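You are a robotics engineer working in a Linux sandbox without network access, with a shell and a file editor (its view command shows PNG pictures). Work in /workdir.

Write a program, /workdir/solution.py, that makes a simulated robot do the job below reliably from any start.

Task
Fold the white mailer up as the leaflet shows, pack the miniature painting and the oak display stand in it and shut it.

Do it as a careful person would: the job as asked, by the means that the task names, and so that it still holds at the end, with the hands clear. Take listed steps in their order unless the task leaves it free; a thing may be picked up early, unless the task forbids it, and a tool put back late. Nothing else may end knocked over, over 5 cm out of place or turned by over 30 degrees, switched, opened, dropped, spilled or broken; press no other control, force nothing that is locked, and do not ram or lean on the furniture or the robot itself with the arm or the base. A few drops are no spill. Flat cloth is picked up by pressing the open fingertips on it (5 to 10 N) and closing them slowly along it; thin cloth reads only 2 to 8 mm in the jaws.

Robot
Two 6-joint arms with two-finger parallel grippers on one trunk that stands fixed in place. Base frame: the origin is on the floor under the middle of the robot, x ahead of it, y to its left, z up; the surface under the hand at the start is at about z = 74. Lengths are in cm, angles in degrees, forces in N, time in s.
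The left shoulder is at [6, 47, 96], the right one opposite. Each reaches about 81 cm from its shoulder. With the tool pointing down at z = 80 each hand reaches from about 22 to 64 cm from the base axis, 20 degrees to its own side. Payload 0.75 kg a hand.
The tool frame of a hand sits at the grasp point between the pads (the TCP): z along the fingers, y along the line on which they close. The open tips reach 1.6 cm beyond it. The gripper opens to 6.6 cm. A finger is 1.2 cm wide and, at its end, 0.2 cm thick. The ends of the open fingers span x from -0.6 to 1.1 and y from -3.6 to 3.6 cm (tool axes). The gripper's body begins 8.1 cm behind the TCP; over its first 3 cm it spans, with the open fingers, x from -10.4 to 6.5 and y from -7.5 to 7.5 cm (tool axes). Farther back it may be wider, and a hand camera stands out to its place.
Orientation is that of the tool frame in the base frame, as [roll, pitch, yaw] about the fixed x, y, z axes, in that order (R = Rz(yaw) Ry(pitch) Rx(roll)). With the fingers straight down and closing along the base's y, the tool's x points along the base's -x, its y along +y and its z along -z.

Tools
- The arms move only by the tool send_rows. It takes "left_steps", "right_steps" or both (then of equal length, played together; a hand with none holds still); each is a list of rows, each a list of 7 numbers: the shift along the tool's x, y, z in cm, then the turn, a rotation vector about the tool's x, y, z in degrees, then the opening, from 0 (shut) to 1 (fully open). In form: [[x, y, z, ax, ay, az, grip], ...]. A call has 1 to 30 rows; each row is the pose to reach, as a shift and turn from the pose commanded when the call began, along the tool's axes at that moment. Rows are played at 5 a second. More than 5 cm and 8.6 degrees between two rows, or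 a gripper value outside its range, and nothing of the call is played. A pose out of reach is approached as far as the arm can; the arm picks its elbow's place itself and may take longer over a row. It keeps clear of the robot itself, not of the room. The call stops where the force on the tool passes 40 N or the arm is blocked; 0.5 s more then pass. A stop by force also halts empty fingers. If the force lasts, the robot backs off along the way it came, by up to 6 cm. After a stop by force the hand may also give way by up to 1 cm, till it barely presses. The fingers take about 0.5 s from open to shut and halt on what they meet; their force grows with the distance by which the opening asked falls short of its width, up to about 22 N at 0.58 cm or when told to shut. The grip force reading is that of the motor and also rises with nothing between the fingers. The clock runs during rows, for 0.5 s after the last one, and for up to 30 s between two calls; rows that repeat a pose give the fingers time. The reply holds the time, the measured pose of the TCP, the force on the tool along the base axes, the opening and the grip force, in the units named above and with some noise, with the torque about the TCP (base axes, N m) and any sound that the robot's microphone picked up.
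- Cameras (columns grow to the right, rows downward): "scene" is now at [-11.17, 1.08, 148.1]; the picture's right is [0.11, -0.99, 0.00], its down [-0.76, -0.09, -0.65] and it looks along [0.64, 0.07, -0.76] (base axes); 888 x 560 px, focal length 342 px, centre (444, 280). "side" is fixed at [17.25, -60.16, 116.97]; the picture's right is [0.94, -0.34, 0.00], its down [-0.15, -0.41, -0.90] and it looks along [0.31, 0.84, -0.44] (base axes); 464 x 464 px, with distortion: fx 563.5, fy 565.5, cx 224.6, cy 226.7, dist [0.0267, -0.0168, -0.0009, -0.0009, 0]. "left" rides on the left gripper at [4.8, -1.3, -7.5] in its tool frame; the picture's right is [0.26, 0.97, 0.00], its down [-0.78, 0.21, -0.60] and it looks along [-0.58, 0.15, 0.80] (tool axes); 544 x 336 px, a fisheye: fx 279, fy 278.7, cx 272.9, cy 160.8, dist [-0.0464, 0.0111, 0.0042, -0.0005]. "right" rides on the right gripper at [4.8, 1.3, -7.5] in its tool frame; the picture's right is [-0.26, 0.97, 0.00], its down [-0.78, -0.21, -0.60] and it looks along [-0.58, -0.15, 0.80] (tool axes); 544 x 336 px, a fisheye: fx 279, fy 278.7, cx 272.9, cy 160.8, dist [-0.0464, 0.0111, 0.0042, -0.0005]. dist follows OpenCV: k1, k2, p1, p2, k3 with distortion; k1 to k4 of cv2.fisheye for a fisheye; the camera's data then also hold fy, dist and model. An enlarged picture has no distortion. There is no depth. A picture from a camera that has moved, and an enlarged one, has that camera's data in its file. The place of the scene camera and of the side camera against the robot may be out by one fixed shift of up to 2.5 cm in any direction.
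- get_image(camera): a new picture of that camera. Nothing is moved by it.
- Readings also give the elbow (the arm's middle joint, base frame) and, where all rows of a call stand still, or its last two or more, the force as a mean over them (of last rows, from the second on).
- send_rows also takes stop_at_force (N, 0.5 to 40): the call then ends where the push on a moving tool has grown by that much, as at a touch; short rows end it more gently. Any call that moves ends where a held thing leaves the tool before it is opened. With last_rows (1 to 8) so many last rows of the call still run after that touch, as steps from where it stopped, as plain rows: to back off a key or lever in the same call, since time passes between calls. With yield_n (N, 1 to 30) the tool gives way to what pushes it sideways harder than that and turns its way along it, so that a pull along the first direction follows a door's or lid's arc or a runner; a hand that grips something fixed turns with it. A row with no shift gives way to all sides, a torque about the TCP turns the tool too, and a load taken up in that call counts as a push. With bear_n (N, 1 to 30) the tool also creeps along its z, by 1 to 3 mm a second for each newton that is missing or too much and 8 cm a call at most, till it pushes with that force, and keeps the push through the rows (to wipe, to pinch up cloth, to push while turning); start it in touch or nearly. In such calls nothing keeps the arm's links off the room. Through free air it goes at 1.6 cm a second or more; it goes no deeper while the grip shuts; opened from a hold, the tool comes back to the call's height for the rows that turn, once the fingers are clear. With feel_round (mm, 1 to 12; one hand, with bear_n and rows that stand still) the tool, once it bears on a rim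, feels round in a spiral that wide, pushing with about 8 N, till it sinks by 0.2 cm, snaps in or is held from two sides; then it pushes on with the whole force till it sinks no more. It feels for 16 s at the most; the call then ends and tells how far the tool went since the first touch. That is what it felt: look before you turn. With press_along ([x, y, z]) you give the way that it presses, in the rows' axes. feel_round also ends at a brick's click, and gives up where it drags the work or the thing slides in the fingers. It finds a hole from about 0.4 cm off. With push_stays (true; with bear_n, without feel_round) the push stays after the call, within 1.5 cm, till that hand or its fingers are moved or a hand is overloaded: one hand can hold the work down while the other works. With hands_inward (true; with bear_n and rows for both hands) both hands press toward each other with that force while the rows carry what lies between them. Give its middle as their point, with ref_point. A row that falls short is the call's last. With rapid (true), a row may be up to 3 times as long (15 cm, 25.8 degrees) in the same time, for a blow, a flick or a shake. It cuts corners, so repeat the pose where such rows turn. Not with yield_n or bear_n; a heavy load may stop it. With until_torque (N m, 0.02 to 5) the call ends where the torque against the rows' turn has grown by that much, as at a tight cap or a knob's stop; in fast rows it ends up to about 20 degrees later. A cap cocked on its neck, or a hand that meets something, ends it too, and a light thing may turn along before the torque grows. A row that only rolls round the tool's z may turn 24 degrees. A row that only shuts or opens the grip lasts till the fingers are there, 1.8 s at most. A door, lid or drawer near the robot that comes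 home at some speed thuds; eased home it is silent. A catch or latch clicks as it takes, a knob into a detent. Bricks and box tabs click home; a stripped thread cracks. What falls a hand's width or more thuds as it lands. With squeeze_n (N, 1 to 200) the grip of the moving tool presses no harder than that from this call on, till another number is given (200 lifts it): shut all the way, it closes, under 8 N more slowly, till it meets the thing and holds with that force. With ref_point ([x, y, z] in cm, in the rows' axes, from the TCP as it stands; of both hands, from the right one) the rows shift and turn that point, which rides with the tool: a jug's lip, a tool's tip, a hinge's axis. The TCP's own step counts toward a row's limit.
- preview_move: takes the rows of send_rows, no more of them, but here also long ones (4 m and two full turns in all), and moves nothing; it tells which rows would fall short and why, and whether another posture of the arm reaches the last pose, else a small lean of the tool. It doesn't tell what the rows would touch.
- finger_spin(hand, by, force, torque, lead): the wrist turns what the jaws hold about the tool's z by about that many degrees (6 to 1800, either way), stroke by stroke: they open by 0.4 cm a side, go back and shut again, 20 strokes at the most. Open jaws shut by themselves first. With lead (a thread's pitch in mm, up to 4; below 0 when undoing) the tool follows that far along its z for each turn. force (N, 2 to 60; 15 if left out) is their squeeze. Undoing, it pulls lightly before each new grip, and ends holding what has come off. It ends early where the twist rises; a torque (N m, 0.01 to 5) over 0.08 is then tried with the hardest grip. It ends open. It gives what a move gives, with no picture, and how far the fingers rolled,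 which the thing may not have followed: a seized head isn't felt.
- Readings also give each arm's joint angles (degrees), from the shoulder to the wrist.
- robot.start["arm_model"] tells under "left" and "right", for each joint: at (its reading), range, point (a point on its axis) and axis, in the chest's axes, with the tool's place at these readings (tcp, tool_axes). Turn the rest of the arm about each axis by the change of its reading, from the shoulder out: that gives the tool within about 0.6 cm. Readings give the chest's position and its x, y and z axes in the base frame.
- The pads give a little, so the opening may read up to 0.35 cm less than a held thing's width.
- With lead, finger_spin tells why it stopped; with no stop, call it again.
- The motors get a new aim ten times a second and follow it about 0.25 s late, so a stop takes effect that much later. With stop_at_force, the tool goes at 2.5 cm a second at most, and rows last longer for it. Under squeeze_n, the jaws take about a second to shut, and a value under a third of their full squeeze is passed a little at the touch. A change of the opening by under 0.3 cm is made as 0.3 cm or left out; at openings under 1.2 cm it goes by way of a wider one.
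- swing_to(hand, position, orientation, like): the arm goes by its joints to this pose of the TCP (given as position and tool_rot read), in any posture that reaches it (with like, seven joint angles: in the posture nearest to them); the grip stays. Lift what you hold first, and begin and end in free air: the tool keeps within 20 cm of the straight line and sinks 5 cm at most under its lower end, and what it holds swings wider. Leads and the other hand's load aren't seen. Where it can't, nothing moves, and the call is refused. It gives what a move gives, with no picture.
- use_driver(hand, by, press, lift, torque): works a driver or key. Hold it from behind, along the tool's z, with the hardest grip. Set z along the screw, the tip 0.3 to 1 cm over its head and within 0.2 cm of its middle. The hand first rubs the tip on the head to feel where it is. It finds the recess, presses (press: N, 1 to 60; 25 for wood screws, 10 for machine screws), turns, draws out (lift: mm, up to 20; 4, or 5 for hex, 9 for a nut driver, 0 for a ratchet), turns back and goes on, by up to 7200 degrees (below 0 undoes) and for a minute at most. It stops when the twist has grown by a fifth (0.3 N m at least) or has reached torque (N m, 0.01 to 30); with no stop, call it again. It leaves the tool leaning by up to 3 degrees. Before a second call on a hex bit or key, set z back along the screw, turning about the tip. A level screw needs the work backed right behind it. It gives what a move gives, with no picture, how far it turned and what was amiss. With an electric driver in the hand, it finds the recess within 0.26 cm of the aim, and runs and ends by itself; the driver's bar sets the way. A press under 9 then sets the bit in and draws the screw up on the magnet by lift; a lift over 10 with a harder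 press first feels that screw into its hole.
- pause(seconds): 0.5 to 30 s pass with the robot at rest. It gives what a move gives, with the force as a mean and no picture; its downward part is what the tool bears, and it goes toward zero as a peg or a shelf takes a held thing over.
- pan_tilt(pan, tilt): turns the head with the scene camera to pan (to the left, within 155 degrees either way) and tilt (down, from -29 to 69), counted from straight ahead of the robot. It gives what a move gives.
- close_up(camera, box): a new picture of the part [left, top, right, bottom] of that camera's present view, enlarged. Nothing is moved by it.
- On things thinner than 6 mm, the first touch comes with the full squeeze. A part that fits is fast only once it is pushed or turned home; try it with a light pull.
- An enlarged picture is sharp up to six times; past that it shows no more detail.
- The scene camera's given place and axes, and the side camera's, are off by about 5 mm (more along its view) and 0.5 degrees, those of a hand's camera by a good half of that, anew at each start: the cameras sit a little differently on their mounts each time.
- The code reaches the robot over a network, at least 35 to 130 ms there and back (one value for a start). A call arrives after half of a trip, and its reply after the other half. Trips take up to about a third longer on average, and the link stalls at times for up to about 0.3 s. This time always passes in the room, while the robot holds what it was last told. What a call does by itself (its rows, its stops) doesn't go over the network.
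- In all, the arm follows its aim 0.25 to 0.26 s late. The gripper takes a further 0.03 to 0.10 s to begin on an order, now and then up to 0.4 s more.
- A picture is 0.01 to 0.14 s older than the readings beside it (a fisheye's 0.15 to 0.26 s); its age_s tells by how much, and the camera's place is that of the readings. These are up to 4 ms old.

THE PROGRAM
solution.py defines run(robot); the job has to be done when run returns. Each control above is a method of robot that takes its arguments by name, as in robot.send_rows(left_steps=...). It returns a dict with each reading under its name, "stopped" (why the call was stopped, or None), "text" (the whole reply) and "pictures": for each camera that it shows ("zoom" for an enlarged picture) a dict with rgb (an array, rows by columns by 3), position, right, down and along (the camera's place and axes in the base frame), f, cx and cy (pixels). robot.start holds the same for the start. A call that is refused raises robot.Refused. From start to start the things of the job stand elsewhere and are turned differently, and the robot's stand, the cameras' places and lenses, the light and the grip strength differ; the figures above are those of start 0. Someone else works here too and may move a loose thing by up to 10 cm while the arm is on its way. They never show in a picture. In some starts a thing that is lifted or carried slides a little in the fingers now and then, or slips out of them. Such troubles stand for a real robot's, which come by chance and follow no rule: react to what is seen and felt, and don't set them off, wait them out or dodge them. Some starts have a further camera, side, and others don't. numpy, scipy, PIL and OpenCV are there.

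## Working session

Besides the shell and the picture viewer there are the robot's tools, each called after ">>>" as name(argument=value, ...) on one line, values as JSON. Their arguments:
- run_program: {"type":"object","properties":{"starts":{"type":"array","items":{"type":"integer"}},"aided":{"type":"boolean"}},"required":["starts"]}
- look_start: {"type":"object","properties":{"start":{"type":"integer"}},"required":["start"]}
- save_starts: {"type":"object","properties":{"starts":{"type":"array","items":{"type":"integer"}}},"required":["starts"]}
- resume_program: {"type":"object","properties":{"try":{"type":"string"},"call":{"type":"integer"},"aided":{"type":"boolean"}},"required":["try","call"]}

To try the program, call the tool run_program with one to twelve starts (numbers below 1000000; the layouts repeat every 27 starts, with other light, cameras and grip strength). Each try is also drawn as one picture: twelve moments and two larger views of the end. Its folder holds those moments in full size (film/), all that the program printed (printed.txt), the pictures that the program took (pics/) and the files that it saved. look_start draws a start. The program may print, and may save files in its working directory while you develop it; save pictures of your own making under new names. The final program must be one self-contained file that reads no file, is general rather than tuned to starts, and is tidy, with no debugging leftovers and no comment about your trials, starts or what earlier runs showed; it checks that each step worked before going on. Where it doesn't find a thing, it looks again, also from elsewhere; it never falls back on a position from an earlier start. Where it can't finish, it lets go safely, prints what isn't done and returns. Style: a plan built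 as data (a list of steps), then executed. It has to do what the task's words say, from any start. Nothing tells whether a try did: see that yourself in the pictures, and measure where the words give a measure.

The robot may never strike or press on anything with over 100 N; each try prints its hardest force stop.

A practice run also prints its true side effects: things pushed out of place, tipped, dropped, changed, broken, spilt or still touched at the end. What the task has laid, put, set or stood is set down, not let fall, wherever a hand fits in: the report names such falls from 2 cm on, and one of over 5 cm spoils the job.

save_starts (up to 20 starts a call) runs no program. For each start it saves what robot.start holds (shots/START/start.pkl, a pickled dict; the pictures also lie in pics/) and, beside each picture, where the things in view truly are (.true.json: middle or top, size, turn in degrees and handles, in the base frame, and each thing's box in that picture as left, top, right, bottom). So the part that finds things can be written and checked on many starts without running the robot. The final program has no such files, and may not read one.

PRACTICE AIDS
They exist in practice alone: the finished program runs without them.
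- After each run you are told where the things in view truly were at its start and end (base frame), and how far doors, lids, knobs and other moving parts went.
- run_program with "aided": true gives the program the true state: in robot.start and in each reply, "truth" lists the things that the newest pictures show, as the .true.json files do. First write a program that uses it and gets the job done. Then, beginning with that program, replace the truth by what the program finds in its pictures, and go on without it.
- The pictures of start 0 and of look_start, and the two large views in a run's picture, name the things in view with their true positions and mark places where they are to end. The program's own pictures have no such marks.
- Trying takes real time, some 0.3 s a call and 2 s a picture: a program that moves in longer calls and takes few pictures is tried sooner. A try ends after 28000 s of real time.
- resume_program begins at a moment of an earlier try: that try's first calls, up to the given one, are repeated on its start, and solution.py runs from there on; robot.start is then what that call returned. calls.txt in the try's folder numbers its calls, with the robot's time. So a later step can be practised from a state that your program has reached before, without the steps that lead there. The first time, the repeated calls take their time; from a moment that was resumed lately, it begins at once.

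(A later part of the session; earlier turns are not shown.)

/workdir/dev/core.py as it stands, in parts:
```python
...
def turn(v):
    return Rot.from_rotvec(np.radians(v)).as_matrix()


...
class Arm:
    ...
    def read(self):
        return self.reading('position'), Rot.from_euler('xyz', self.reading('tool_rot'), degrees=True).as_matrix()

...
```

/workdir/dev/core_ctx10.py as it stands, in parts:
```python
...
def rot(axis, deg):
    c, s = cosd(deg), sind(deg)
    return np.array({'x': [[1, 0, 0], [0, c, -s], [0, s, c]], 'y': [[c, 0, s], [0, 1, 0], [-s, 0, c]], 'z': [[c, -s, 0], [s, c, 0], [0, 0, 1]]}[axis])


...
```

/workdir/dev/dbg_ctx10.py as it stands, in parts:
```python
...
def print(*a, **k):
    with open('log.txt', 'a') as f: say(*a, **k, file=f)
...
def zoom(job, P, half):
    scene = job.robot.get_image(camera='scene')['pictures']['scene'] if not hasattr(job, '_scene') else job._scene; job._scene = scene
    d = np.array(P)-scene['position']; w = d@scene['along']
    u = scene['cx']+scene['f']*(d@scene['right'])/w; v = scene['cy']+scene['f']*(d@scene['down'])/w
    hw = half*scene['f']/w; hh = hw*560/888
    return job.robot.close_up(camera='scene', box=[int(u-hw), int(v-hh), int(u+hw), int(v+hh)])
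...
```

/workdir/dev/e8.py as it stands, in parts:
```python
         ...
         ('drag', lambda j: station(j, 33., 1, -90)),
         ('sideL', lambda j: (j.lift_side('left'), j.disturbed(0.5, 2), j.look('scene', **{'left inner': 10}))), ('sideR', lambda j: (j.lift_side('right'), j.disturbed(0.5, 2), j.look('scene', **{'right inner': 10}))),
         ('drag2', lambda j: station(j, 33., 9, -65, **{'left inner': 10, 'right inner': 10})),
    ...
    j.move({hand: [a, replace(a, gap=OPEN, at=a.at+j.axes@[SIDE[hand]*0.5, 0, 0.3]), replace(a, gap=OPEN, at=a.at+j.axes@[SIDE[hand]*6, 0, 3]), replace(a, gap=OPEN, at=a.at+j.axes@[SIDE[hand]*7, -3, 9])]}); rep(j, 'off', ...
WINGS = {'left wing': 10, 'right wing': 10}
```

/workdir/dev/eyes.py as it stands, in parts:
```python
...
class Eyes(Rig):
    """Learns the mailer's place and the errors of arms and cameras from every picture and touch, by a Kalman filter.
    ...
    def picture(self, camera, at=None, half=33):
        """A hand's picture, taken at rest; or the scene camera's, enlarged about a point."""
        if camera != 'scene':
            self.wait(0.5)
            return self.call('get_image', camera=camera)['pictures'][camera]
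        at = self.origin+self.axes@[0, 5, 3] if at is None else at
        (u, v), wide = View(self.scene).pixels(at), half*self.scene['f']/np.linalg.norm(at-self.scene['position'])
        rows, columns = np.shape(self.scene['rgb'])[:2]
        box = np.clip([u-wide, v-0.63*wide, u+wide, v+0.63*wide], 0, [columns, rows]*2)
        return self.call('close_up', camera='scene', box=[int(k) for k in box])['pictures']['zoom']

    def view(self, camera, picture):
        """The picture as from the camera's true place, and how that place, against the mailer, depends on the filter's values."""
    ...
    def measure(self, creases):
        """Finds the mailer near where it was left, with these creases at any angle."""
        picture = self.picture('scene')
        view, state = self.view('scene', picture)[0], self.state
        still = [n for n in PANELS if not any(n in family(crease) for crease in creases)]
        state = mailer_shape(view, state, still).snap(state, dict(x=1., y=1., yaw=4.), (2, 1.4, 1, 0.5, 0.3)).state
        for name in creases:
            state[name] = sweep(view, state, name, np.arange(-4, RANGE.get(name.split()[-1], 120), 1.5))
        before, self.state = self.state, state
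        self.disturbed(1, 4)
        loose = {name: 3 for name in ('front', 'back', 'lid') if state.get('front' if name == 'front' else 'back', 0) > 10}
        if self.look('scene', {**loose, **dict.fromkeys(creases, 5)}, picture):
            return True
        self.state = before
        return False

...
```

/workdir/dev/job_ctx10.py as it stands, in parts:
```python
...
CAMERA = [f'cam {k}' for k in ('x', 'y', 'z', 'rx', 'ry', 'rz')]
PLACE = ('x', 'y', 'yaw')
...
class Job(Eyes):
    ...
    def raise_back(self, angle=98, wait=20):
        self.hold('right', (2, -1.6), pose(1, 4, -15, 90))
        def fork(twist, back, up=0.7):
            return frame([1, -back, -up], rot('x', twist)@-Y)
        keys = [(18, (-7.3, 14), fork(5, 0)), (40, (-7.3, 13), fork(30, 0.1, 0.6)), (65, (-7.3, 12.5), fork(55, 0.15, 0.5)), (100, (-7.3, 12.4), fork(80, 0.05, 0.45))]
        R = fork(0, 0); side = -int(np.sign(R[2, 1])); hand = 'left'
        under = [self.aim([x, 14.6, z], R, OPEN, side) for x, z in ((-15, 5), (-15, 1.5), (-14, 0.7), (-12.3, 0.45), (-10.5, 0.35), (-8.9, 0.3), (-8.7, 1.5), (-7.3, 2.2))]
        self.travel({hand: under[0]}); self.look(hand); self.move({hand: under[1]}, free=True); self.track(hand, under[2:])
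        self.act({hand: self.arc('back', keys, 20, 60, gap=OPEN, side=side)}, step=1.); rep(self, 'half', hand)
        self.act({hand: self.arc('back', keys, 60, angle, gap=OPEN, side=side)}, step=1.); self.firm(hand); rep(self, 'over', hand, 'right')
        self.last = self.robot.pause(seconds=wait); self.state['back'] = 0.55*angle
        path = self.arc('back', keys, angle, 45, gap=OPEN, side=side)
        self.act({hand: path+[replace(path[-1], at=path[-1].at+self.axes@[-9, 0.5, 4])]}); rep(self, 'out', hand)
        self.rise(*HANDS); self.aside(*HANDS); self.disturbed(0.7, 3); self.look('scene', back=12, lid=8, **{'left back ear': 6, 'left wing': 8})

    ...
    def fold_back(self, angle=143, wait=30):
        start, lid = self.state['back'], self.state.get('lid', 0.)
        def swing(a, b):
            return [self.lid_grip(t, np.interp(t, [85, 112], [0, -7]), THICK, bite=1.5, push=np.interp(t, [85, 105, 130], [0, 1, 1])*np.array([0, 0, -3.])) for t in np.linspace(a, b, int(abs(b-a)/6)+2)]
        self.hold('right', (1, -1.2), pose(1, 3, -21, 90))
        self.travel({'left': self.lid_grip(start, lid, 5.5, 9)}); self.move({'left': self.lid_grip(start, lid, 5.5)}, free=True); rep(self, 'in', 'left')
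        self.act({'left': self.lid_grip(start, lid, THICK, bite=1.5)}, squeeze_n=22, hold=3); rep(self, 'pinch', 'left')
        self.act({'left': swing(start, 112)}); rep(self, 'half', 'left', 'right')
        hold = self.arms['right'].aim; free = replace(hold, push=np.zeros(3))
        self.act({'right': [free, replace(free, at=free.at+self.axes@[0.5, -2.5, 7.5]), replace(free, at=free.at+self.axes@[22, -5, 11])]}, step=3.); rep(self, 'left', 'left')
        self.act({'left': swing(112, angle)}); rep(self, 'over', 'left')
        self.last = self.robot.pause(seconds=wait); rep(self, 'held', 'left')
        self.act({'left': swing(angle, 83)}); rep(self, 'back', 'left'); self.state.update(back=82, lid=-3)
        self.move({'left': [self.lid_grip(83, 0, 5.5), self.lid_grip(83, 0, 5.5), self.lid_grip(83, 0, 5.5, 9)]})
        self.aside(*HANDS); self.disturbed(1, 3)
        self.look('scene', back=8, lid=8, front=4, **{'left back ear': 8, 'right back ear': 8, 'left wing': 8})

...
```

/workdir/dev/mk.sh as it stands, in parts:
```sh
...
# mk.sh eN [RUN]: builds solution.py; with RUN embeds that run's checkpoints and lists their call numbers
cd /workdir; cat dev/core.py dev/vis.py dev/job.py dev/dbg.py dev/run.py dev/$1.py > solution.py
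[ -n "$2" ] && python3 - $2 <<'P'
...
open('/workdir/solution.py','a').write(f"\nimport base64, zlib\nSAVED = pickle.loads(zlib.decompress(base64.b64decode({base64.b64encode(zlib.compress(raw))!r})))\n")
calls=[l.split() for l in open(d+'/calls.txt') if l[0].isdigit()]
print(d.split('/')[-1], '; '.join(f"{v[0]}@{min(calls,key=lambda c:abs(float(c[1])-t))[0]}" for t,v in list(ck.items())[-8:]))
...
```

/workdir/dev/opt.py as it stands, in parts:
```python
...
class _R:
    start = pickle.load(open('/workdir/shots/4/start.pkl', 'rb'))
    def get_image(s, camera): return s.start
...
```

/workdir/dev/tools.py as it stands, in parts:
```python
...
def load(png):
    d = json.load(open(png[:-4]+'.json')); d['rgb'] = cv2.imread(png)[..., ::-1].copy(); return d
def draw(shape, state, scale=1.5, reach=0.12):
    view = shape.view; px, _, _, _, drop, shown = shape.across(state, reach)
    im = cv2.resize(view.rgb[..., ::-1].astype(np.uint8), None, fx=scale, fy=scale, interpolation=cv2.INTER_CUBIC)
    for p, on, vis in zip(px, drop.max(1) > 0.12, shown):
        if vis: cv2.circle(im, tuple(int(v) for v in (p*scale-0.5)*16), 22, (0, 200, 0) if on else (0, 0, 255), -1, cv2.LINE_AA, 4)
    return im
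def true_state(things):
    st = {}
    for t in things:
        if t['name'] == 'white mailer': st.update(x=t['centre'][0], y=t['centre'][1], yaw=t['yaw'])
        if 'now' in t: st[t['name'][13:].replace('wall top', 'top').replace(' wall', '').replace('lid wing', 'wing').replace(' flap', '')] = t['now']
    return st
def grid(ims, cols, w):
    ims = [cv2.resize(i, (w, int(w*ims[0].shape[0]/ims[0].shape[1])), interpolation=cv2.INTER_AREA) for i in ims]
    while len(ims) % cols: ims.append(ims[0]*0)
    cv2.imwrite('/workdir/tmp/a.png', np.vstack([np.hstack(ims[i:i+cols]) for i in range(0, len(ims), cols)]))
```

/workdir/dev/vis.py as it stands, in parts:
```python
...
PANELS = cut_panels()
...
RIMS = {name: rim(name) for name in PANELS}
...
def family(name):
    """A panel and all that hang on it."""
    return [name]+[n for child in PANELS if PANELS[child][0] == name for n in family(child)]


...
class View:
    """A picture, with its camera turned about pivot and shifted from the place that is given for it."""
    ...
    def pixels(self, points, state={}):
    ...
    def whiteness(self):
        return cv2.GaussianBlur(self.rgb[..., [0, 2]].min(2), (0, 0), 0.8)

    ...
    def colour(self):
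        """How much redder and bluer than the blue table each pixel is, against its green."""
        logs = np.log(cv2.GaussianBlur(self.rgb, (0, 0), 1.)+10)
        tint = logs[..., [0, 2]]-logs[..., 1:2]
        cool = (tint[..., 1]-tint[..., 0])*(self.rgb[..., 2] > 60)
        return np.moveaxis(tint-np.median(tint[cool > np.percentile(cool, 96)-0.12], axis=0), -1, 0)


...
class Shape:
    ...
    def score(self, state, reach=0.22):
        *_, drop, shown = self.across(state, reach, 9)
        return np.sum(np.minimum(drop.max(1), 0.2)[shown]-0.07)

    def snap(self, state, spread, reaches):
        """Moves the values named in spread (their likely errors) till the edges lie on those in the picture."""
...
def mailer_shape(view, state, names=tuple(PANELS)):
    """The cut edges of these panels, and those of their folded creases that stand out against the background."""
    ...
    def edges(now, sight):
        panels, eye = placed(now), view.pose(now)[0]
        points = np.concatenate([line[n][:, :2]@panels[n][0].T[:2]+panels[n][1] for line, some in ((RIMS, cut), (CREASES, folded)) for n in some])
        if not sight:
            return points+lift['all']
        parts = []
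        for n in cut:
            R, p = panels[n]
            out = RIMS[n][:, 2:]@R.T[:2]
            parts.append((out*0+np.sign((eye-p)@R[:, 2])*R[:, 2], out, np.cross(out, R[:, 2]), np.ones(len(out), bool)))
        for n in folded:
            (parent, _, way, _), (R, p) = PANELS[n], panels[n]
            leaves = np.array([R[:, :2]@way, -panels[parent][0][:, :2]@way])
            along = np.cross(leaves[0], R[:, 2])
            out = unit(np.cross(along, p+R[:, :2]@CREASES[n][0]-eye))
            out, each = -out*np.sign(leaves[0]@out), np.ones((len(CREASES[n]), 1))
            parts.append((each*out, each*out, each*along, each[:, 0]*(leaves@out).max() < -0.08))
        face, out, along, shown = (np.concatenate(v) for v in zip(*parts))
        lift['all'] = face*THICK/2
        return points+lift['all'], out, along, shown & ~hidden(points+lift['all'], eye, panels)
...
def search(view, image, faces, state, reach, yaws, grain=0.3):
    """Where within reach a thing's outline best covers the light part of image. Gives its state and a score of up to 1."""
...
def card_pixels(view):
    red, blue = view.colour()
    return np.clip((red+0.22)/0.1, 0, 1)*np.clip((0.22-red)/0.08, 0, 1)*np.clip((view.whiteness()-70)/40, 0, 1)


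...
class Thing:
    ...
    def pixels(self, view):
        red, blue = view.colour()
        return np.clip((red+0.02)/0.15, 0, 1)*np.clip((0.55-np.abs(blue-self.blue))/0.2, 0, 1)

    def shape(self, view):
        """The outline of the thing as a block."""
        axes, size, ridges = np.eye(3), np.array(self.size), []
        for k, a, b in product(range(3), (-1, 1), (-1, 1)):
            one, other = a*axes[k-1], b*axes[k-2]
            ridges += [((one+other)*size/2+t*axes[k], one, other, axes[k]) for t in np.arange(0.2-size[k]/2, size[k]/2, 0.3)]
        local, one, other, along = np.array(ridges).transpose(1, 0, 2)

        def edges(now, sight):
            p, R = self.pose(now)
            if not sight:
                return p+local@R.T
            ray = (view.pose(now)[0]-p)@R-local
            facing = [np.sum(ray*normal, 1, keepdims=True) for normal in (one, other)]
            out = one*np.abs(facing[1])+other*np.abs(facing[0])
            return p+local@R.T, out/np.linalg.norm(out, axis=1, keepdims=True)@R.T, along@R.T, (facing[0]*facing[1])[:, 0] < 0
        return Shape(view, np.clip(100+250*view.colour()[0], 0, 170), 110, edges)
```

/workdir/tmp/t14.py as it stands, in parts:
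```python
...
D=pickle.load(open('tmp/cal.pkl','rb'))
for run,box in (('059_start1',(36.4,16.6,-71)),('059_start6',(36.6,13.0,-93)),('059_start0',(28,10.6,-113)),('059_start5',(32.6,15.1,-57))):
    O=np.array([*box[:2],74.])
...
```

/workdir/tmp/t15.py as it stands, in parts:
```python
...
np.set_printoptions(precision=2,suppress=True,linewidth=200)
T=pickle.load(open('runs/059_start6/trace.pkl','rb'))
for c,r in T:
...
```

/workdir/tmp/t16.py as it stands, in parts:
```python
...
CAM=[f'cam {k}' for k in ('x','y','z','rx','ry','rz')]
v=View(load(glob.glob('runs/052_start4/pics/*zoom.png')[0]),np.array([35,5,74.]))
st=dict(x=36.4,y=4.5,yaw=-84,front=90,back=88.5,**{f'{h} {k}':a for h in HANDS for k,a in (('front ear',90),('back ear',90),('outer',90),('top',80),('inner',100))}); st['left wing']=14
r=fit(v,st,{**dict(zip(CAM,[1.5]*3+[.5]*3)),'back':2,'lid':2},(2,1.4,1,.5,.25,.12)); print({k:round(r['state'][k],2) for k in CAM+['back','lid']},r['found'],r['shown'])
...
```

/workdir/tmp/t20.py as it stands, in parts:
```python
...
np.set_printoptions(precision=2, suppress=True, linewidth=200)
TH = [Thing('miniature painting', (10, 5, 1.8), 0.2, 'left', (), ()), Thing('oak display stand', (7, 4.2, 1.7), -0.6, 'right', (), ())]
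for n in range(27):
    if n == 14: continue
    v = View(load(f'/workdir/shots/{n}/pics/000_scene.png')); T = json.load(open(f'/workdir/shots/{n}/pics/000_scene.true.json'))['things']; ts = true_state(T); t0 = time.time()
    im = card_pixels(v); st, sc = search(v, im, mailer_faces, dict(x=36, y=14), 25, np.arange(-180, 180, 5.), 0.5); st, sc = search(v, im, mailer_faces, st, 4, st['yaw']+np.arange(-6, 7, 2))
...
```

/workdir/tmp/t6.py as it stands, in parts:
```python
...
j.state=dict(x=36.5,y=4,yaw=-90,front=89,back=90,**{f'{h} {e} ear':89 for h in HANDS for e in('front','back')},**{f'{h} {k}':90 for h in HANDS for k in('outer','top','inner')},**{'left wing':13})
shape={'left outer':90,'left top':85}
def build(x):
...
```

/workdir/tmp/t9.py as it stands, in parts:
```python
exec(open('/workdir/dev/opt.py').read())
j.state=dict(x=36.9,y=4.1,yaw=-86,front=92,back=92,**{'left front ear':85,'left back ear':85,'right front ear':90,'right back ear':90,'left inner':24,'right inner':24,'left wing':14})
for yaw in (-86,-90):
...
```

```bash
cd /workdir; python3 - <<'E'
s=open('dev/vis.py').read()
s=s.replace('''    red, blue = view.colour()
    return np.clip((red+0.22)/0.1, 0, 1)*np.clip((0.22-red)/0.08, 0, 1)*np.clip((view.whiteness()-70)/40, 0, 1)
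''','''    """1 for white card, 0 for other things, and between the two where the dark robot hides the table."""
    red, _ = view.colour()
    return 0.5+(np.clip((0.13-np.abs(red-0.19))/0.07, 0, 1)-0.5)*np.clip((view.rgb.max(2)-70)/25, 0, 1)
''')
s=s.replace("return np.clip((red+0.02)/0.15, 0, 1)*np.clip((0.55-np.abs(blue-self.blue))/0.2, 0, 1)","return np.clip((red-0.21)/0.07, 0, 1)*np.clip((0.33-np.abs(blue-self.blue))/0.1, 0, 1)")
s=s.replace("np.clip(100+250*view.colour()[0], 0, 170), 110, edges)","np.clip(50+250*view.colour()[0], 0, 160), 108, edges)")
open('dev/vis.py','w').write(s)
E
sed -i "s/(10, 5, 1.8), 0.2,/(10, 5, 1.8), 0.0,/; s/(7, 4.2, 1.7), -0.6,/(7, 4.2, 1.7), -0.48,/" tmp/t20.py; python3 tmp/t20.py | cut -c1-125
```

```text
0 mailer [-0.8  1.1  0. ] 0.59 | [-1.14  1.4   2.11] 0.67 0.40 | [-0.91  0.88  0.04] 0.81 0.46 | card [0.19 0.19] 0.5s
1 mailer [1.6 0.2 1. ] 0.82 | [ 1.45  0.3  -3.07] 0.69 0.30 | [ 1.55  0.12 -1.64] 0.85 0.71 | card [0.19 0.19] 0.5s
2 mailer [-0.4  1.3  0. ] 0.64 | [-0.59  1.95  1.99] 0.69 0.44 | [-0.54  0.42 -0.1 ] 0.83 0.51 | card [0.19 0.19] 0.5s
3 mailer [ 1.9  0.9 -1. ] 0.70 | [ 2.33  1.82 -8.97] 0.64 0.08 | [2.07 0.19 3.64] 0.84 0.54 | card [0.19 0.18] 0.5s
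4 mailer [2.3 0.1 1. ] 0.63 | [ 1.63  0.13 -4.1 ] 0.71 0.30 | [ 2.26 -0.75  0.23] 0.80 0.39 | card [0.19 0.19] 0.5s
5 mailer [1.6 0.7 0. ] 0.62 | [1.04 1.37 0.92] 0.65 0.49 | [ 1.14 -0.33 -1.7 ] 0.78 0.40 | card [0.18 0.2 ] 0.5s
6 mailer [ 1.4  0.2 -2. ] 0.75 | [ 1.93  0.86 -6.05] 0.62 0.36 | [ 0.6  -0.14 -1.89] 0.79 0.73 | card [0.19 0.19] 0.5s
7 mailer [-0.3  0.5  1. ] 0.66 | [-0.74  1.23 -0.87] 0.64 0.55 | [-0.79  0.14  0.11] 0.85 0.85 | card [0.19 0.19] 0.5s
8 mailer [2.2 1.9 0. ] 0.62 | [ 1.58  2.23 -4.3 ] 0.66 0.25 | [1.48 0.58 0.32] 0.82 0.44 | card [0.17 0.18] 0.5s
9 mailer [3.4 2.4 2. ] 0.52 | [ 2.64  3.18 -0.15] 0.71 0.39 | [ 2.58  0.27 -0.56] 0.82 0.50 | card [0.18 0.18] 0.4s
10 mailer [-0.1  1.   2. ] 0.63 | [-0.71  1.87 -5.61] 0.64 0.33 | [-0.29  0.67  3.35] 0.83 0.51 | card [0.19 0.19] 0.4s
11 mailer [0.8 0.5 0. ] 0.64 | [-0.07  1.09  1.08] 0.60 0.38 | [ 0.13 -0.52 -2.23] 0.83 0.60 | card [0.18 0.18] 0.4s
12 mailer [0.7 1.  1. ] 0.67 | [ 0.57  1.72 -2.28] 0.70 0.30 | [0.5  0.32 0.67] 0.79 0.49 | card [0.19 0.19] 0.4s
13 mailer [1.  0.7 0. ] 0.53 | [ 1.02  1.41 -1.05] 0.62 0.25 | [ 0.49 -0.25 -1.81] 0.82 0.39 | card [0.18 0.19] 0.4s
15 mailer [ 1.2 -0.4  1. ] 0.60 | [ 0.43  0.44 -1.48] 0.65 0.47 | [ 0.47 -1.2   2.05] 0.85 0.37 | card [0.18 0.19] 0.4s
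16 mailer [1.2 0.2 1. ] 0.72 | [0.94 0.47 4.08] 0.66 0.26 | [1.13 0.06 1.45] 0.82 0.61 | card [0.19 0.19] 0.4s
17 mailer [1.2 1.6 0. ] 0.62 | [0.59 2.28 0.97] 0.69 0.33 | [ 0.54  0.68 -0.27] 0.85 0.56 | card [0.18 0.19] 0.4s
18 mailer [ 0.3  1.2 -1. ] 0.65 | [0.13 1.16 1.31] 0.59 0.40 | [-0.16  0.62  0.15] 0.85 0.88 | card [0.19 0.19] 0.4s
19 mailer [2.  0.6 2. ] 0.68 | [1.42 1.32 0.17] 0.65 0.57 | [ 1.88  0.38 -0.32] 0.76 0.44 | card [0.18 0.19] 0.4s
20 mailer [ 1.9  1.3 -1. ] 0.62 | [  2.07   2.28 -12.09] 0.70 0.15 | [ 1.04 -0.23 -1.51] 0.84 0.70 | card [0.19 0.19] 0.4s
21 mailer [0.8 1.  1. ] 0.69 | [0.22 1.81 0.05] 0.64 0.58 | [ 0.37  0.6  -0.22] 0.86 0.44 | card [0.18 0.19] 0.4s
22 mailer [2.8 1.3 0. ] 0.63 | [ 3.26  2.8  -1.01] 0.64 0.20 | [ 2.47 -0.03  2.26] 0.87 0.50 | card [0.19 0.19] 0.4s
23 mailer [-0.2 -0.1 -1. ] 0.69 | [-0.47 -0.22 -1.1 ] 0.63 0.50 | [-0.35 -0.41  0.47] 0.82 0.86 | card [0.16 0.18] 0.4s
24 mailer [1.  0.5 1. ] 0.67 | [0.46 0.99 1.21] 0.71 0.39 | [ 0.83 -0.05 -7.99] 0.76 0.23 | card [0.19 0.19] 0.4s
25 mailer [-1.2  0.6  0. ] 0.73 | [-0.88  1.17  3.94] 0.65 0.37 | [-1.14  0.07 -0.31] 0.83 0.63 | card [0.19 0.19] 0.4s
26 mailer [2.2 1.6 2. ] 0.54 | [ 1.37  3.2  -1.46] 0.67 0.15 | [ 2.36  0.7  -1.35] 0.85 0.33 | card [0.19 0.19] 0.4s
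```

```bash
cd /workdir; cat > tmp/t23.py <<'E'
exec(open('/workdir/dev/tools.py').read())
np.set_printoptions(precision=2, suppress=True, linewidth=200)
TH = [Thing('miniature painting', (10, 5, 1.8), 0.0, 'left', (), ()), Thing('oak display stand', (7, 4.2, 1.7), -0.48, 'right', (), ())]
ims=[]
for n,cam,k in ((0,'left',0),(12,'left',0),(19,'left',0),(12,'right',1),(23,'right',1),(3,'scene',0)):
    v = View(load(f'/workdir/shots/{n}/pics/000_{cam}.png')); T = json.load(open(f'/workdir/shots/{n}/pics/000_{cam}.true.json'))['things']; th=TH[k]
    t = next((x for x in T if x['name'] == th.name),None)
    if not t: continue
    s, sc = search(v, th.pixels(v), th.faces, dict(x=t['centre'][0], y=t['centre'][1]), 6, np.arange(0, 180, 5.),0.15); sh=th.shape(v)
    f = sh.snap(s, dict(x=.5, y=.5, yaw=4), (.8, .4, .25, .15)); print(n,cam,sc,f.share,s,f.state,t['centre'],t['yaw'])
    c=v.pixels(np.array([f.state['x'],f.state['y'],75]))*5; h=int(7.5*5*v.f[0]/np.linalg.norm(v.at-t['centre']))
    ims.append(cv2.resize(cv2.getRectSubPix(draw(sh,f.state,5),(2*h,2*h),tuple(c)),(300,300)))
    ims.append(cv2.resize(cv2.getRectSubPix(cv2.cvtColor(cv2.resize((sh.image*1.5).astype(np.uint8),None,fx=5,fy=5),cv2.COLOR_GRAY2BGR),(2*h,2*h),tuple(c)),(300,300)))
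grid(ims,6,250)
E
python3 tmp/t23.py
```

```text
0 left 0.6620521545410156 0.5181818181818182 {'x': np.float64(30.599999999999998), 'y': np.float64(50.050000000000004), 'yaw': np.float64(115.0)} {'x': np.float64(30.43747920144943), 'y': np.float64(49.954641031049555), 'yaw': np.float64(114.24419703606537)} [29.4, 47.2, 74.9] 117.0
12 left 0.7139794230461121 0.44545454545454544 {'x': np.float64(55.4), 'y': np.float64(35.85), 'yaw': np.float64(135.0)} {'x': np.float64(55.56392512919497), 'y': np.float64(35.98255019786679), 'yaw': np.float64(136.15555724239744)} [54.8, 36.6, 74.9] -46.0
19 left 0.6457613706588745 0.5727272727272728 {'x': np.float64(52.15), 'y': np.float64(31.35), 'yaw': np.float64(145.0)} {'x': np.float64(52.05837991251162), 'y': np.float64(31.258734314986985), 'yaw': np.float64(145.6232127530075)} [52.6, 30.0, 74.9] 148.0
12 right 0.8942645192146301 0.8095238095238095 {'x': np.float64(27.25), 'y': np.float64(-20.85), 'yaw': np.float64(175.0)} {'x': np.float64(27.248112679240954), 'y': np.float64(-20.85765202411471), 'yaw': np.float64(173.8151059323484)} [26.8, -19.8, 74.8] -9.0
23 right 0.22944150865077972 0.022222222222222223 {'x': np.float64(29.55), 'y': np.float64(-11.950000000000001), 'yaw': np.float64(45.0)} {'x': np.float64(29.523617343398726), 'y': np.float64(-11.97641612694243), 'yaw': np.float64(45.0666357852386)} [28.2, -10.3, 74.8] -159.0
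3 scene 0.6720475554466248 0.4818181818181818 {'x': np.float64(39.800000000000004), 'y': np.float64(42.2), 'yaw': np.float64(60.0)} {'x': np.float64(40.0147224445943), 'y': np.float64(42.217315414667816), 'yaw': np.float64(59.23794599208861)} [37.7, 41.0, 74.9] -121.0
```

View /workdir/tmp/a.png

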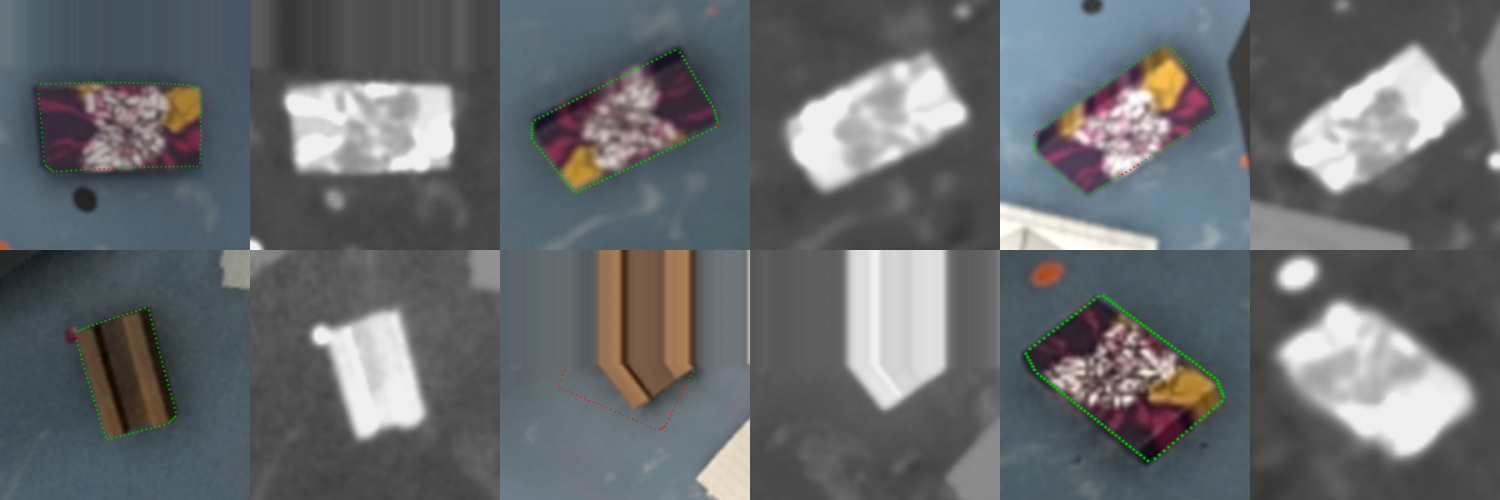

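```bash
cd /workdir; sed -i 's/np.clip(50+250\*view.colour()\[0\], 0, 160), 108, edges)/np.clip(50+250*view.colour()[0], 0, 130), 90, edges)/; s/logs = np.log(cv2.GaussianBlur(self.rgb, (0, 0), 1.)+10)/logs = np.log(cv2.GaussianBlur(self.rgb, (0, 0), 0.8)+10)/' dev/vis.py
cat > tmp/mkset.py <<'E'
exec(open('/workdir/dev/tools.py').read())
D=[]
for d in sorted(glob.glob('/workdir/runs/0[3-5]*')):
    if not os.path.exists(d+'/trace.pkl') or int(os.path.basename(d)[:3])<36: continue
    try: tr=[r for _,r in pickle.load(open(d+'/trace.pkl','rb'))]
    except Exception as e: continue
    zs=sorted(glob.glob(d+'/pics/*zoom.png')); cs=[float(l.split()[1]) for l in open(d+'/calls.txt') if 'close_up' in l][-len(zs):]
    for z,t in zip(zs,cs):
        st={}
        for r in tr:
            if r['time']<=t+0.01: st.update(true_state(r.get('truth',[])))
        p=load(z)
        if 'x' in st and p['f']<1400: D.append((z,st))
pickle.dump(D,open('/workdir/tmp/set.pkl','wb')); print(len(D))
for z,st in D: print(z[14:].replace('/pics',''),' '.join(f"{''.join(w[0] for w in k.split())}={v:.0f}" for k,v in st.items() if abs(v)>3)[:130])
E
python3 tmp/mkset.py | awk 'NR==1||NR%3==0'
```

```text
58
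037_start4/154_zoom.png x=33 y=9 y=-69 f=80 ri=23 li=23 lw=17
037_start4/211_zoom.png x=36 y=4 y=-89 f=79 ri=23 b=84 li=22 lw=13
038_start4/281_zoom.png x=35 y=6 y=-87 f=74 lw=14 lfe=82 b=72 lbe=80 li=22 rfe=90 ro=50 rbe=89 ri=66 rt=8
043_start4/316_zoom.png x=36 y=-82 rfe=89 rbe=81 b=83 f=80 ri=23 lw=14 lfe=66 lbe=81 li=35
044_start4/104_zoom.png x=33 y=9 y=-69 ri=23 li=22
044_start4/189_zoom.png x=36 y=4 y=-89 ri=23 b=54 f=80 li=22 lw=16
044_start4/254_zoom.png x=36 y=4 y=-89 ri=23 rbe=84 rfe=85 b=72 f=72 lfe=84 li=22 lbe=80 lw=12
053_start4/361_zoom.png x=36 y=4 y=-85 rt=80 lw=14 ro=90 rfe=90 lt=79 lo=90 ri=100 lbe=90 rbe=90 li=100 lfe=90 f=90 b=89
053_start4/428_zoom.png x=35 y=6 y=-79 rw=8 rt=81 lw=19 ro=90 rfe=90 lt=82 lo=90 ri=98 lbe=90 rbe=90 li=97 lfe=90 f=90 l=9 b=91 t=48
054_start4/404_zoom.png x=37 y=6 y=-81 rt=80 lw=14 ro=90 lt=79 lo=90 ri=100 li=100 t=49 f=90 b=90 lfe=90
055_start4/383_zoom.png x=36 y=5 y=-82 rt=80 lw=14 ro=90 lt=79 ri=100 lo=90 li=100 f=90 b=89 lfe=90
055_start4/450_zoom.png x=33 y=-18 y=-25 rw=82 rt=83 lw=95 ro=90 lt=79 ri=96 lo=90 li=100 t=43 f=90 b=91 lfe=90
056_start4/424_zoom.png x=36 y=5 y=-84 rw=69 rt=80 lw=14 ro=90 lt=80 ri=100 lo=90 li=99 t=48 f=90 b=90 lfe=90 rfe=90
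059_start0/043_zoom.png x=28 y=11 y=-113
059_start1/077_zoom.png x=34 y=-88 li=22
059_start1/156_zoom.png x=34 y=8 y=-66 li=21 lw=14 f=78 ri=22
059_start6/057_zoom.png x=34 y=-90
059_start6/132_zoom.png x=34 y=8 y=-68 ri=21
059_start6/213_zoom.png x=35 y=4 y=-82 b=52 f=71 lw=13 ri=21
```

```bash
cd /workdir; cat > tmp/t24.py <<'E'
exec(open('/workdir/dev/tools.py').read()); import time, sys
np.set_printoptions(precision=1, suppress=True, linewidth=200)
D=pickle.load(open('/workdir/tmp/set.pkl','rb'))
class R: start=pickle.load(open('/workdir/shots/4/start.pkl','rb'))
CAM={}
for n,run in ((4,'044_start4'),(0,'059_start0'),(1,'059_start1'),(5,'059_start5'),(6,'059_start6')):
    z=sorted(glob.glob(f'/workdir/runs/{run}/pics/*zoom.png'))[0]; ts=true_state(json.load(open(f'/workdir/shots/{n}/pics/000_scene.true.json'))['things'])
    v=View(load(z),Eyes.MIDDLE); f=mailer_shape(v,ts).snap(ts,dict(zip(CAMERA,[2,2,2,1,1,1])),(3,2,1.4,1,.5,.25,.12)); CAM[n]=np.array([f.state[k] for k in CAMERA]); print(n,CAM[n],f.share)
rng=np.random.default_rng(1); ims=[]
for z,ts in D:
    n=int(z.split('start')[1].split('/')[0]); e=Eyes(R()); e.mounts['scene']=CAM[n].copy(); e.doubt*=0.005; pic=load(z); e.picture=lambda *a,**k:pic
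    g=lambda k:ts.get(k,0)
    if g('left top')>70 and g('right top')>70: names=['lid','tuck','left wing','right wing']
    elif max(g('left outer'),g('right outer'))>20: names=['left outer','right outer','front','back']
    elif g('right back ear')>20: names=['front','back','right front ear','right back ear']+['left front ear','left back ear']*(g('left back ear')>20)
    elif g('back')>20: names=['back','front']
    elif g('front')>20: names=['front','left wing']
    else: names=['left inner','right inner']
    e.state={**ts,'x':ts['x']+rng.normal()*.6,'y':ts['y']+rng.normal()*.6,'yaw':ts['yaw']+rng.normal()*2.5}
    for k in names: e.state[k]=g(k)+rng.normal()*5
    t0=time.time(); ok=e.measure(names); v=e.view('scene',pic)[0]; sh=mailer_shape(v,e.state); f=sh.snap(e.state,dict(x=.01),(0.12,))
    err=np.array([e.state[k]-ts[k] for k in PLACE]); ce=np.array([e.state[k]-g(k) for k in names])
    print(z[14:].replace('/pics','').replace('_zoom.png','').replace('_start','/'),int(ok),f'{f.hits} {f.share:.2f}',err,' '.join(f"{''.join(w[0] for w in k.split())}{g(k):.0f}{c:+.0f}" for k,c in zip(names,ce)),'<<<'*int(np.abs(ce).max()>5 or np.abs(err[:2]).max()>0.4))
E
python3 tmp/t24.py
```

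```text
4 [-0.6  0.4 -1.7 -0.6  0.4 -1.2] 0.9366754617414248
0 [ 1.4 -1.1 -0.7 -0.5 -0.7 -0.6] 0.784
1 [-0.8  0.1 -1.1  0.  -0.9 -0.4] 0.9927184466019418
5 [ 0.4 -0.1 -2.2  0.7  0.1  0.6] 0.808252427184466
6 [-0.3  0.2 -1.5 -1.  -0.4  0.6] 0.9878640776699029
036/4/221 1 209 0.53 [-0.2  0.1 -0.6] b70+2 f59+7 <<<
037/4/154 1 287 0.64 [ 0.2 -0.2 -0.4] f80+1 lw17-7 <<<
037/4/181 1 292 0.71 [-0.1  0.2 -0.3] b55+3 f80+1 
037/4/192 1 313 0.75 [ 0.   0.2 -0.2] b55-1 f80+0 
037/4/211 1 315 0.71 [-0.1  0.2 -0.1] b84-0 f79+0 
038/4/236 1 298 0.70 [-0.1  0.2  0.1] f71+1 b73+2 rfe89-89 rbe85-1 <<<
038/4/259 1 294 0.69 [-0.1  0.2  0.1] f73+1 b71+2 rfe89-1 rbe85-1 lfe82-82 lbe81+0 <<<Traceback (most recent call last):
  File "/workdir/tmp/t24.py", line 21, in <module>
    t0=time.time(); ok=e.measure(names); v=e.view('scene',pic)[0]; sh=mailer_shape(v,e.state); f=sh.snap(e.state,dict(x=.01),(0.12,))
                       ~~~~~~~~~^^^^^^^
  File "<string>", line 117, in measure
  File "<string>", line 190, in snap
  File "<string>", line 170, in across
  File "<string>", line 170, in <genexpr>
  File "<string>", line 170, in <genexpr>
  File "<string>", line 144, in sample
cv2.error: OpenCV(4.12.0) /io/opencv/modules/imgproc/src/imgwarp.cpp:1703: error: (-215:Assertion failed) !_map1.empty() in function 'remap'
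```

```bash
cd /workdir; python3 - <<'E'
import cv2,numpy as np
a=[cv2.imread(f)[130:470,180:700] for f in ('runs/044_start4/pics/208_zoom.png' if 0 else 'runs/037_start4/pics/211_zoom.png','runs/038_start4/pics/236_zoom.png','runs/044_start4/pics/254_zoom.png')]
cv2.imwrite('tmp/a.png',np.hstack(a))
E
```

```text
(no output)
```

View /workdir/tmp/a.png

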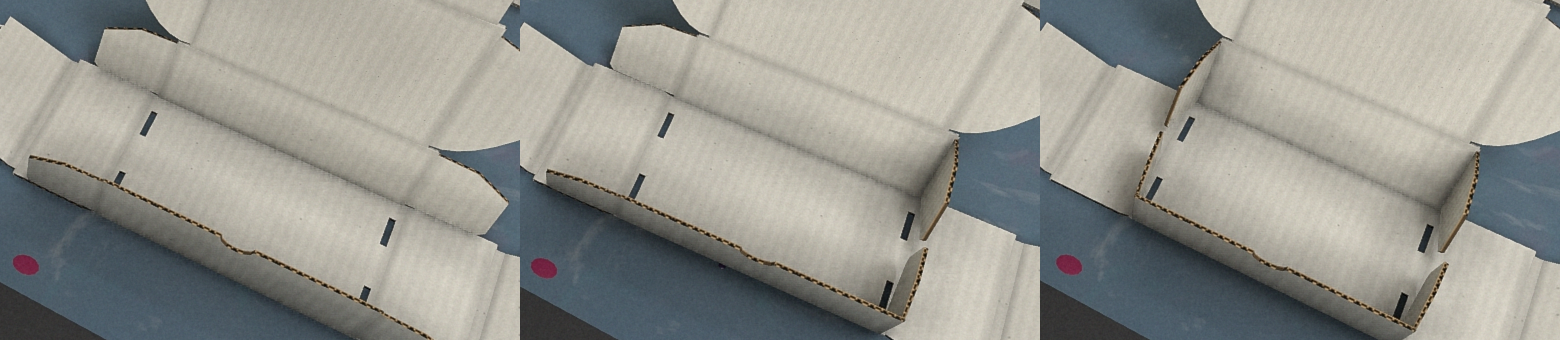

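```bash
cd /workdir; python3 - <<'E'
s=open('dev/vis.py').read()
s=s.replace('''            out = RIMS[n][:, 2:]@R.T[:2]
            parts.append((out*0+np.sign((eye-p)@R[:, 2])*R[:, 2], out, np.cross(out, R[:, 2]), np.ones(len(out), bool)))
''','''            out, face = RIMS[n][:, 2:]@R.T[:2], np.sign((eye-p)@R[:, 2])*R[:, 2]
            cut_shows = np.sum(out*(eye-p-RIMS[n][:, :2]@R.T[:2]), 1, keepdims=True) > 0          # as a dark line
            parts.append((0*out+face, out-cut_shows*face, np.cross(out, R[:, 2]), np.ones(len(out), bool)))
''')
open('dev/vis.py','w').write(s)
s=open('dev/eyes.py').read()
s=s.replace('''        state = mailer_shape(view, state, still).snap(''','''        state = mailer_shape(view, state, still if len(still) > 4 else PANELS).snap(''')
open('dev/eyes.py','w').write(s)
E
python3 tmp/t24.py | tail -n +6
```

```text
036/4/221 1 262 0.77 [-0.2  0.1 -0.6] b70+2 f59-0 
037/4/154 1 287 0.64 [ 0.2 -0.2 -0.4] f80+1 lw17-7 <<<
037/4/181 1 292 0.71 [-0.1  0.2 -0.3] b55+3 f80+1 
037/4/192 1 313 0.75 [ 0.   0.2 -0.2] b55-1 f80+0 
037/4/211 1 315 0.71 [-0.1  0.2 -0.1] b84-0 f79+0 
038/4/236 1 298 0.70 [-0.1  0.2  0.1] f71+1 b73+2 rfe89-89 rbe85-1 <<<
038/4/259 1 294 0.72 [-0.1  0.2  0.1] f73+1 b71+2 rfe89-1 rbe85-1 lfe82+0 lbe81+0 
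038/4/281 1 307 0.70 [-0.   0.2  0.1] lo0+0 ro50+1 f74+1 b72+1 
039/4/272 1 311 0.73 [-0.1  0.1 -0.6] f73+1 b83+1 rfe89-0 rbe85-1 lfe82+0 lbe81+1 
042/4/321 1 267 0.61 [ 0.1  0.1 -0.1] lo49+2 ro0-0 f80+0 b79+1 
043/4/316 1 320 0.74 [-0.1  0.3 -0.3] f80+0 b83+1 rfe89-90 rbe81-1 lfe66+1 lbe81+0 <<<
044/4/007 1 346 0.91 [ 0.  0. -0.] li0-0 ri0+6 <<<
044/4/055 1 283 0.73 [-0. -0.  0.] li0+0 ri-0+1 
044/4/104 1 277 0.67 [ 0.3 -0.1 -0.3] li22+1 ri23+1 
044/4/153 1 283 0.64 [ 0.2 -0.1  0.2] f81+1 lw14-7 <<<
044/4/178 1 295 0.72 [-0.   0.2  0.1] b58+2 f80+1 
044/4/189 1 308 0.74 [-0.   0.1 -0.2] b54+3 f80+0 
044/4/208 1 317 0.71 [-0.   0.2 -0.3] b83-0 f80+0 
044/4/231 1 305 0.72 [-0.   0.2 -0.2] f72+0 b71+2 rfe85-85 rbe84-1 <<<
044/4/254 1 300 0.71 [-0.1  0.2 -0.2] f72+1 b72+2 rfe85-85 rbe84-1 lfe84+0 lbe80+0 <<<
044/4/303 1 274 0.69 [-0.1  0.2 -0.1] lo55+2 ro0-0 f81-1 b82+1 
052/4/340 1 191 0.82 [ 0.1  0.3 -0.5] l0-0 t0-3 lw14-2 rw0+1 
053/4/361 1 191 0.82 [0.  0.2 0. ] l0-1 t0+1 lw14+1 rw0-1 
053/4/380 1 190 0.82 [0.1 0.2 0.1] l0-1 t0-2 lw14-1 rw0+1 
053/4/409 1 194 0.74 [ 0.1  0.2 -0.3] l8+3 t48-2 lw14-1 rw8-2 
053/4/428 1 214 0.83 [ 0.   0.2 -0.6] l9-1 t48-0 lw19+0 rw8+1 
054/4/362 1 193 0.83 [ 0.   0.3 -0.5] l0-1 t0+1 lw14+1 rw0+4 
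054/4/381 1 191 0.82 [ 0.1  0.2 -0.2] l0-1 t0-0 lw14-0 rw0+3 
054/4/404 1 210 0.80 [ 0.1  0.2 -0.3] l1-1 t49-0 lw14+2 rw0+2 
054/4/428 1 188 0.68 [-0.   0.3 -0.4] l2-1 t49+0 lw40-1 rw37-1 
055/4/364 1 193 0.83 [ 0.1  0.2 -0.6] l0-1 t0+1 lw14+1 rw0+2 
055/4/383 1 198 0.85 [ 0.1  0.2 -0.6] l0-1 t0+1 lw14+1 rw0+2 
055/4/416 1 183 0.82 [-0.   0.2 -0.1] l-0-1 t43+1 lw14+1 rw66-1 
055/4/437 1 178 0.78 [ 0.1  0.2 -0.4] l1-1 t43-1 lw67-1 rw68-1 
055/4/450 0 3 0.04 [-0.2 -0.1 -1.7] l2-3 t43-6 lw95+3 rw82-6 <<<
056/4/364 1 171 0.73 [ 0.1  0.3 -0.6] l0+0 t0-5 lw14-5 rw0+0 <<<
056/4/383 1 195 0.84 [ 0.   0.3 -0.6] l0-1 t0+1 lw14+1 rw0+4 
056/4/424 1 185 0.80 [ 0.1  0.2 -0.2] l1-2 t48+1 lw14+1 rw69-1 
056/4/445 1 176 0.77 [ 0.   0.2 -0.3] l1-1 t48+1 lw69-0 rw69-1 
056/4/458 1 181 0.79 [0.1 0.2 0.2] l0-1 t48+0 lw94+0 rw97-0 
059/0/043 1 280 0.71 [-0.  0. -0.] li0-0 ri0+7 <<<
059/1/043 1 407 0.99 [-0. -0.  0.] li0-0 ri0-0 
059/1/057 1 397 0.96 [-0.1  0.2 -0.5] li-0+0 ri-0-0 
059/1/077 1 394 0.96 [-0.1  0.2 -0.7] li22+0 ri0-0 
059/1/095 1 399 0.97 [-0.   0.2 -0.8] li22-0 ri22-1 
059/1/108 1 364 0.88 [-0.1  0.  -0.7] li22+1 ri22+1 
059/1/156 1 365 0.82 [ 0.  0. -0.] f78-0 lw14-2 
059/5/043 1 332 0.81 [-0. -0. -0.] li0-0 ri0-0 
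059/6/044 1 405 0.98 [ 0.  0. -0.] li0-0 ri0-1 
059/6/057 1 408 0.99 [ 0.   0.1 -0.2] li0-1 ri-0+0 
059/6/102 1 375 0.91 [-0.   0.1  0.2] li0-0 ri-0+0 
059/6/120 1 397 0.96 [-0.   0.1 -0.1] li0-0 ri21+1 
059/6/132 1 318 0.77 [ 0.1 -0.  -0.2] li0+4 ri21+0 
059/6/178 1 324 0.73 [ 0.2 -0.1  0.6] f71-0 lw13-4 
059/6/202 1 281 0.69 [-0.   0.1 -0. ] b58+3 f71-0 
059/6/213 1 297 0.72 [-0.   0.1  0.2] b52+3 f71-0 
059/6/232 1 316 0.71 [-0.   0.1  0.7] b81+0 f70-0 
059/6/255 1 244 0.60 [-0.   0.1 -0.3] f64+0 b70+1 rfe85+4 rbe83+0 
```

```bash
cd /workdir; cat > tmp/t25.py <<'E'
exec(open('/workdir/tmp/t24.py').read().split('rng=')[0])
ims=[]
for key,name,c in (('044_start4/pics/231','right front ear',(9,-4,4)),('044_start4/pics/153','left wing',(-10,17,0))):
    z,ts=next(d for d in D if key in d[0]); v=View(load(z),Eyes.MIDDLE,CAM[4][:3],turn(CAM[4][3:])); ts={**ts,'y':ts['y']+0.2*('ear' in name)}
    sh=mailer_shape(v,{**ts,name:120},family(name)); A=np.arange(-4,120 if 'ear' in name else 30,4 if 'ear' in name else 2); print(ts[name],' '.join(f'{a}:{sh.score({**ts,name:a}):.1f}' for a in A))
    p=v.pixels(np.array([ts['x'],ts['y'],74])+rot('z',ts['yaw'])@c)*3
    for a in (0,ts[name]): ims.append(cv2.getRectSubPix(draw(sh,{**ts,name:a},3,0.22),(560,460),tuple(p)))
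grid(ims,4,380)
E
python3 tmp/t25.py | tail -2
```

```text
84.9 -4:1.1 0:0.6 4:0.1 8:-0.7 12:-1.1 16:-1.2 20:-1.3 24:-1.3 28:-1.4 32:-1.6 36:-1.4 40:-1.1 44:-1.0 48:-1.0 52:-0.5 56:-0.5 60:-0.6 64:-1.1 68:-1.5 72:-1.3 76:-0.3 80:0.5 84:0.5 88:1.0 92:0.0 96:-0.2 100:-1.1 104:-1.5 108:-1.8 112:-1.9 116:-1.7
14.5 -4:1.6 -2:2.1 0:2.4 2:3.4 4:3.9 6:4.0 8:4.0 10:4.0 12:4.0 14:4.0 16:4.0 18:4.0 20:3.5 22:2.2 24:1.5 26:0.1 28:-0.3
```

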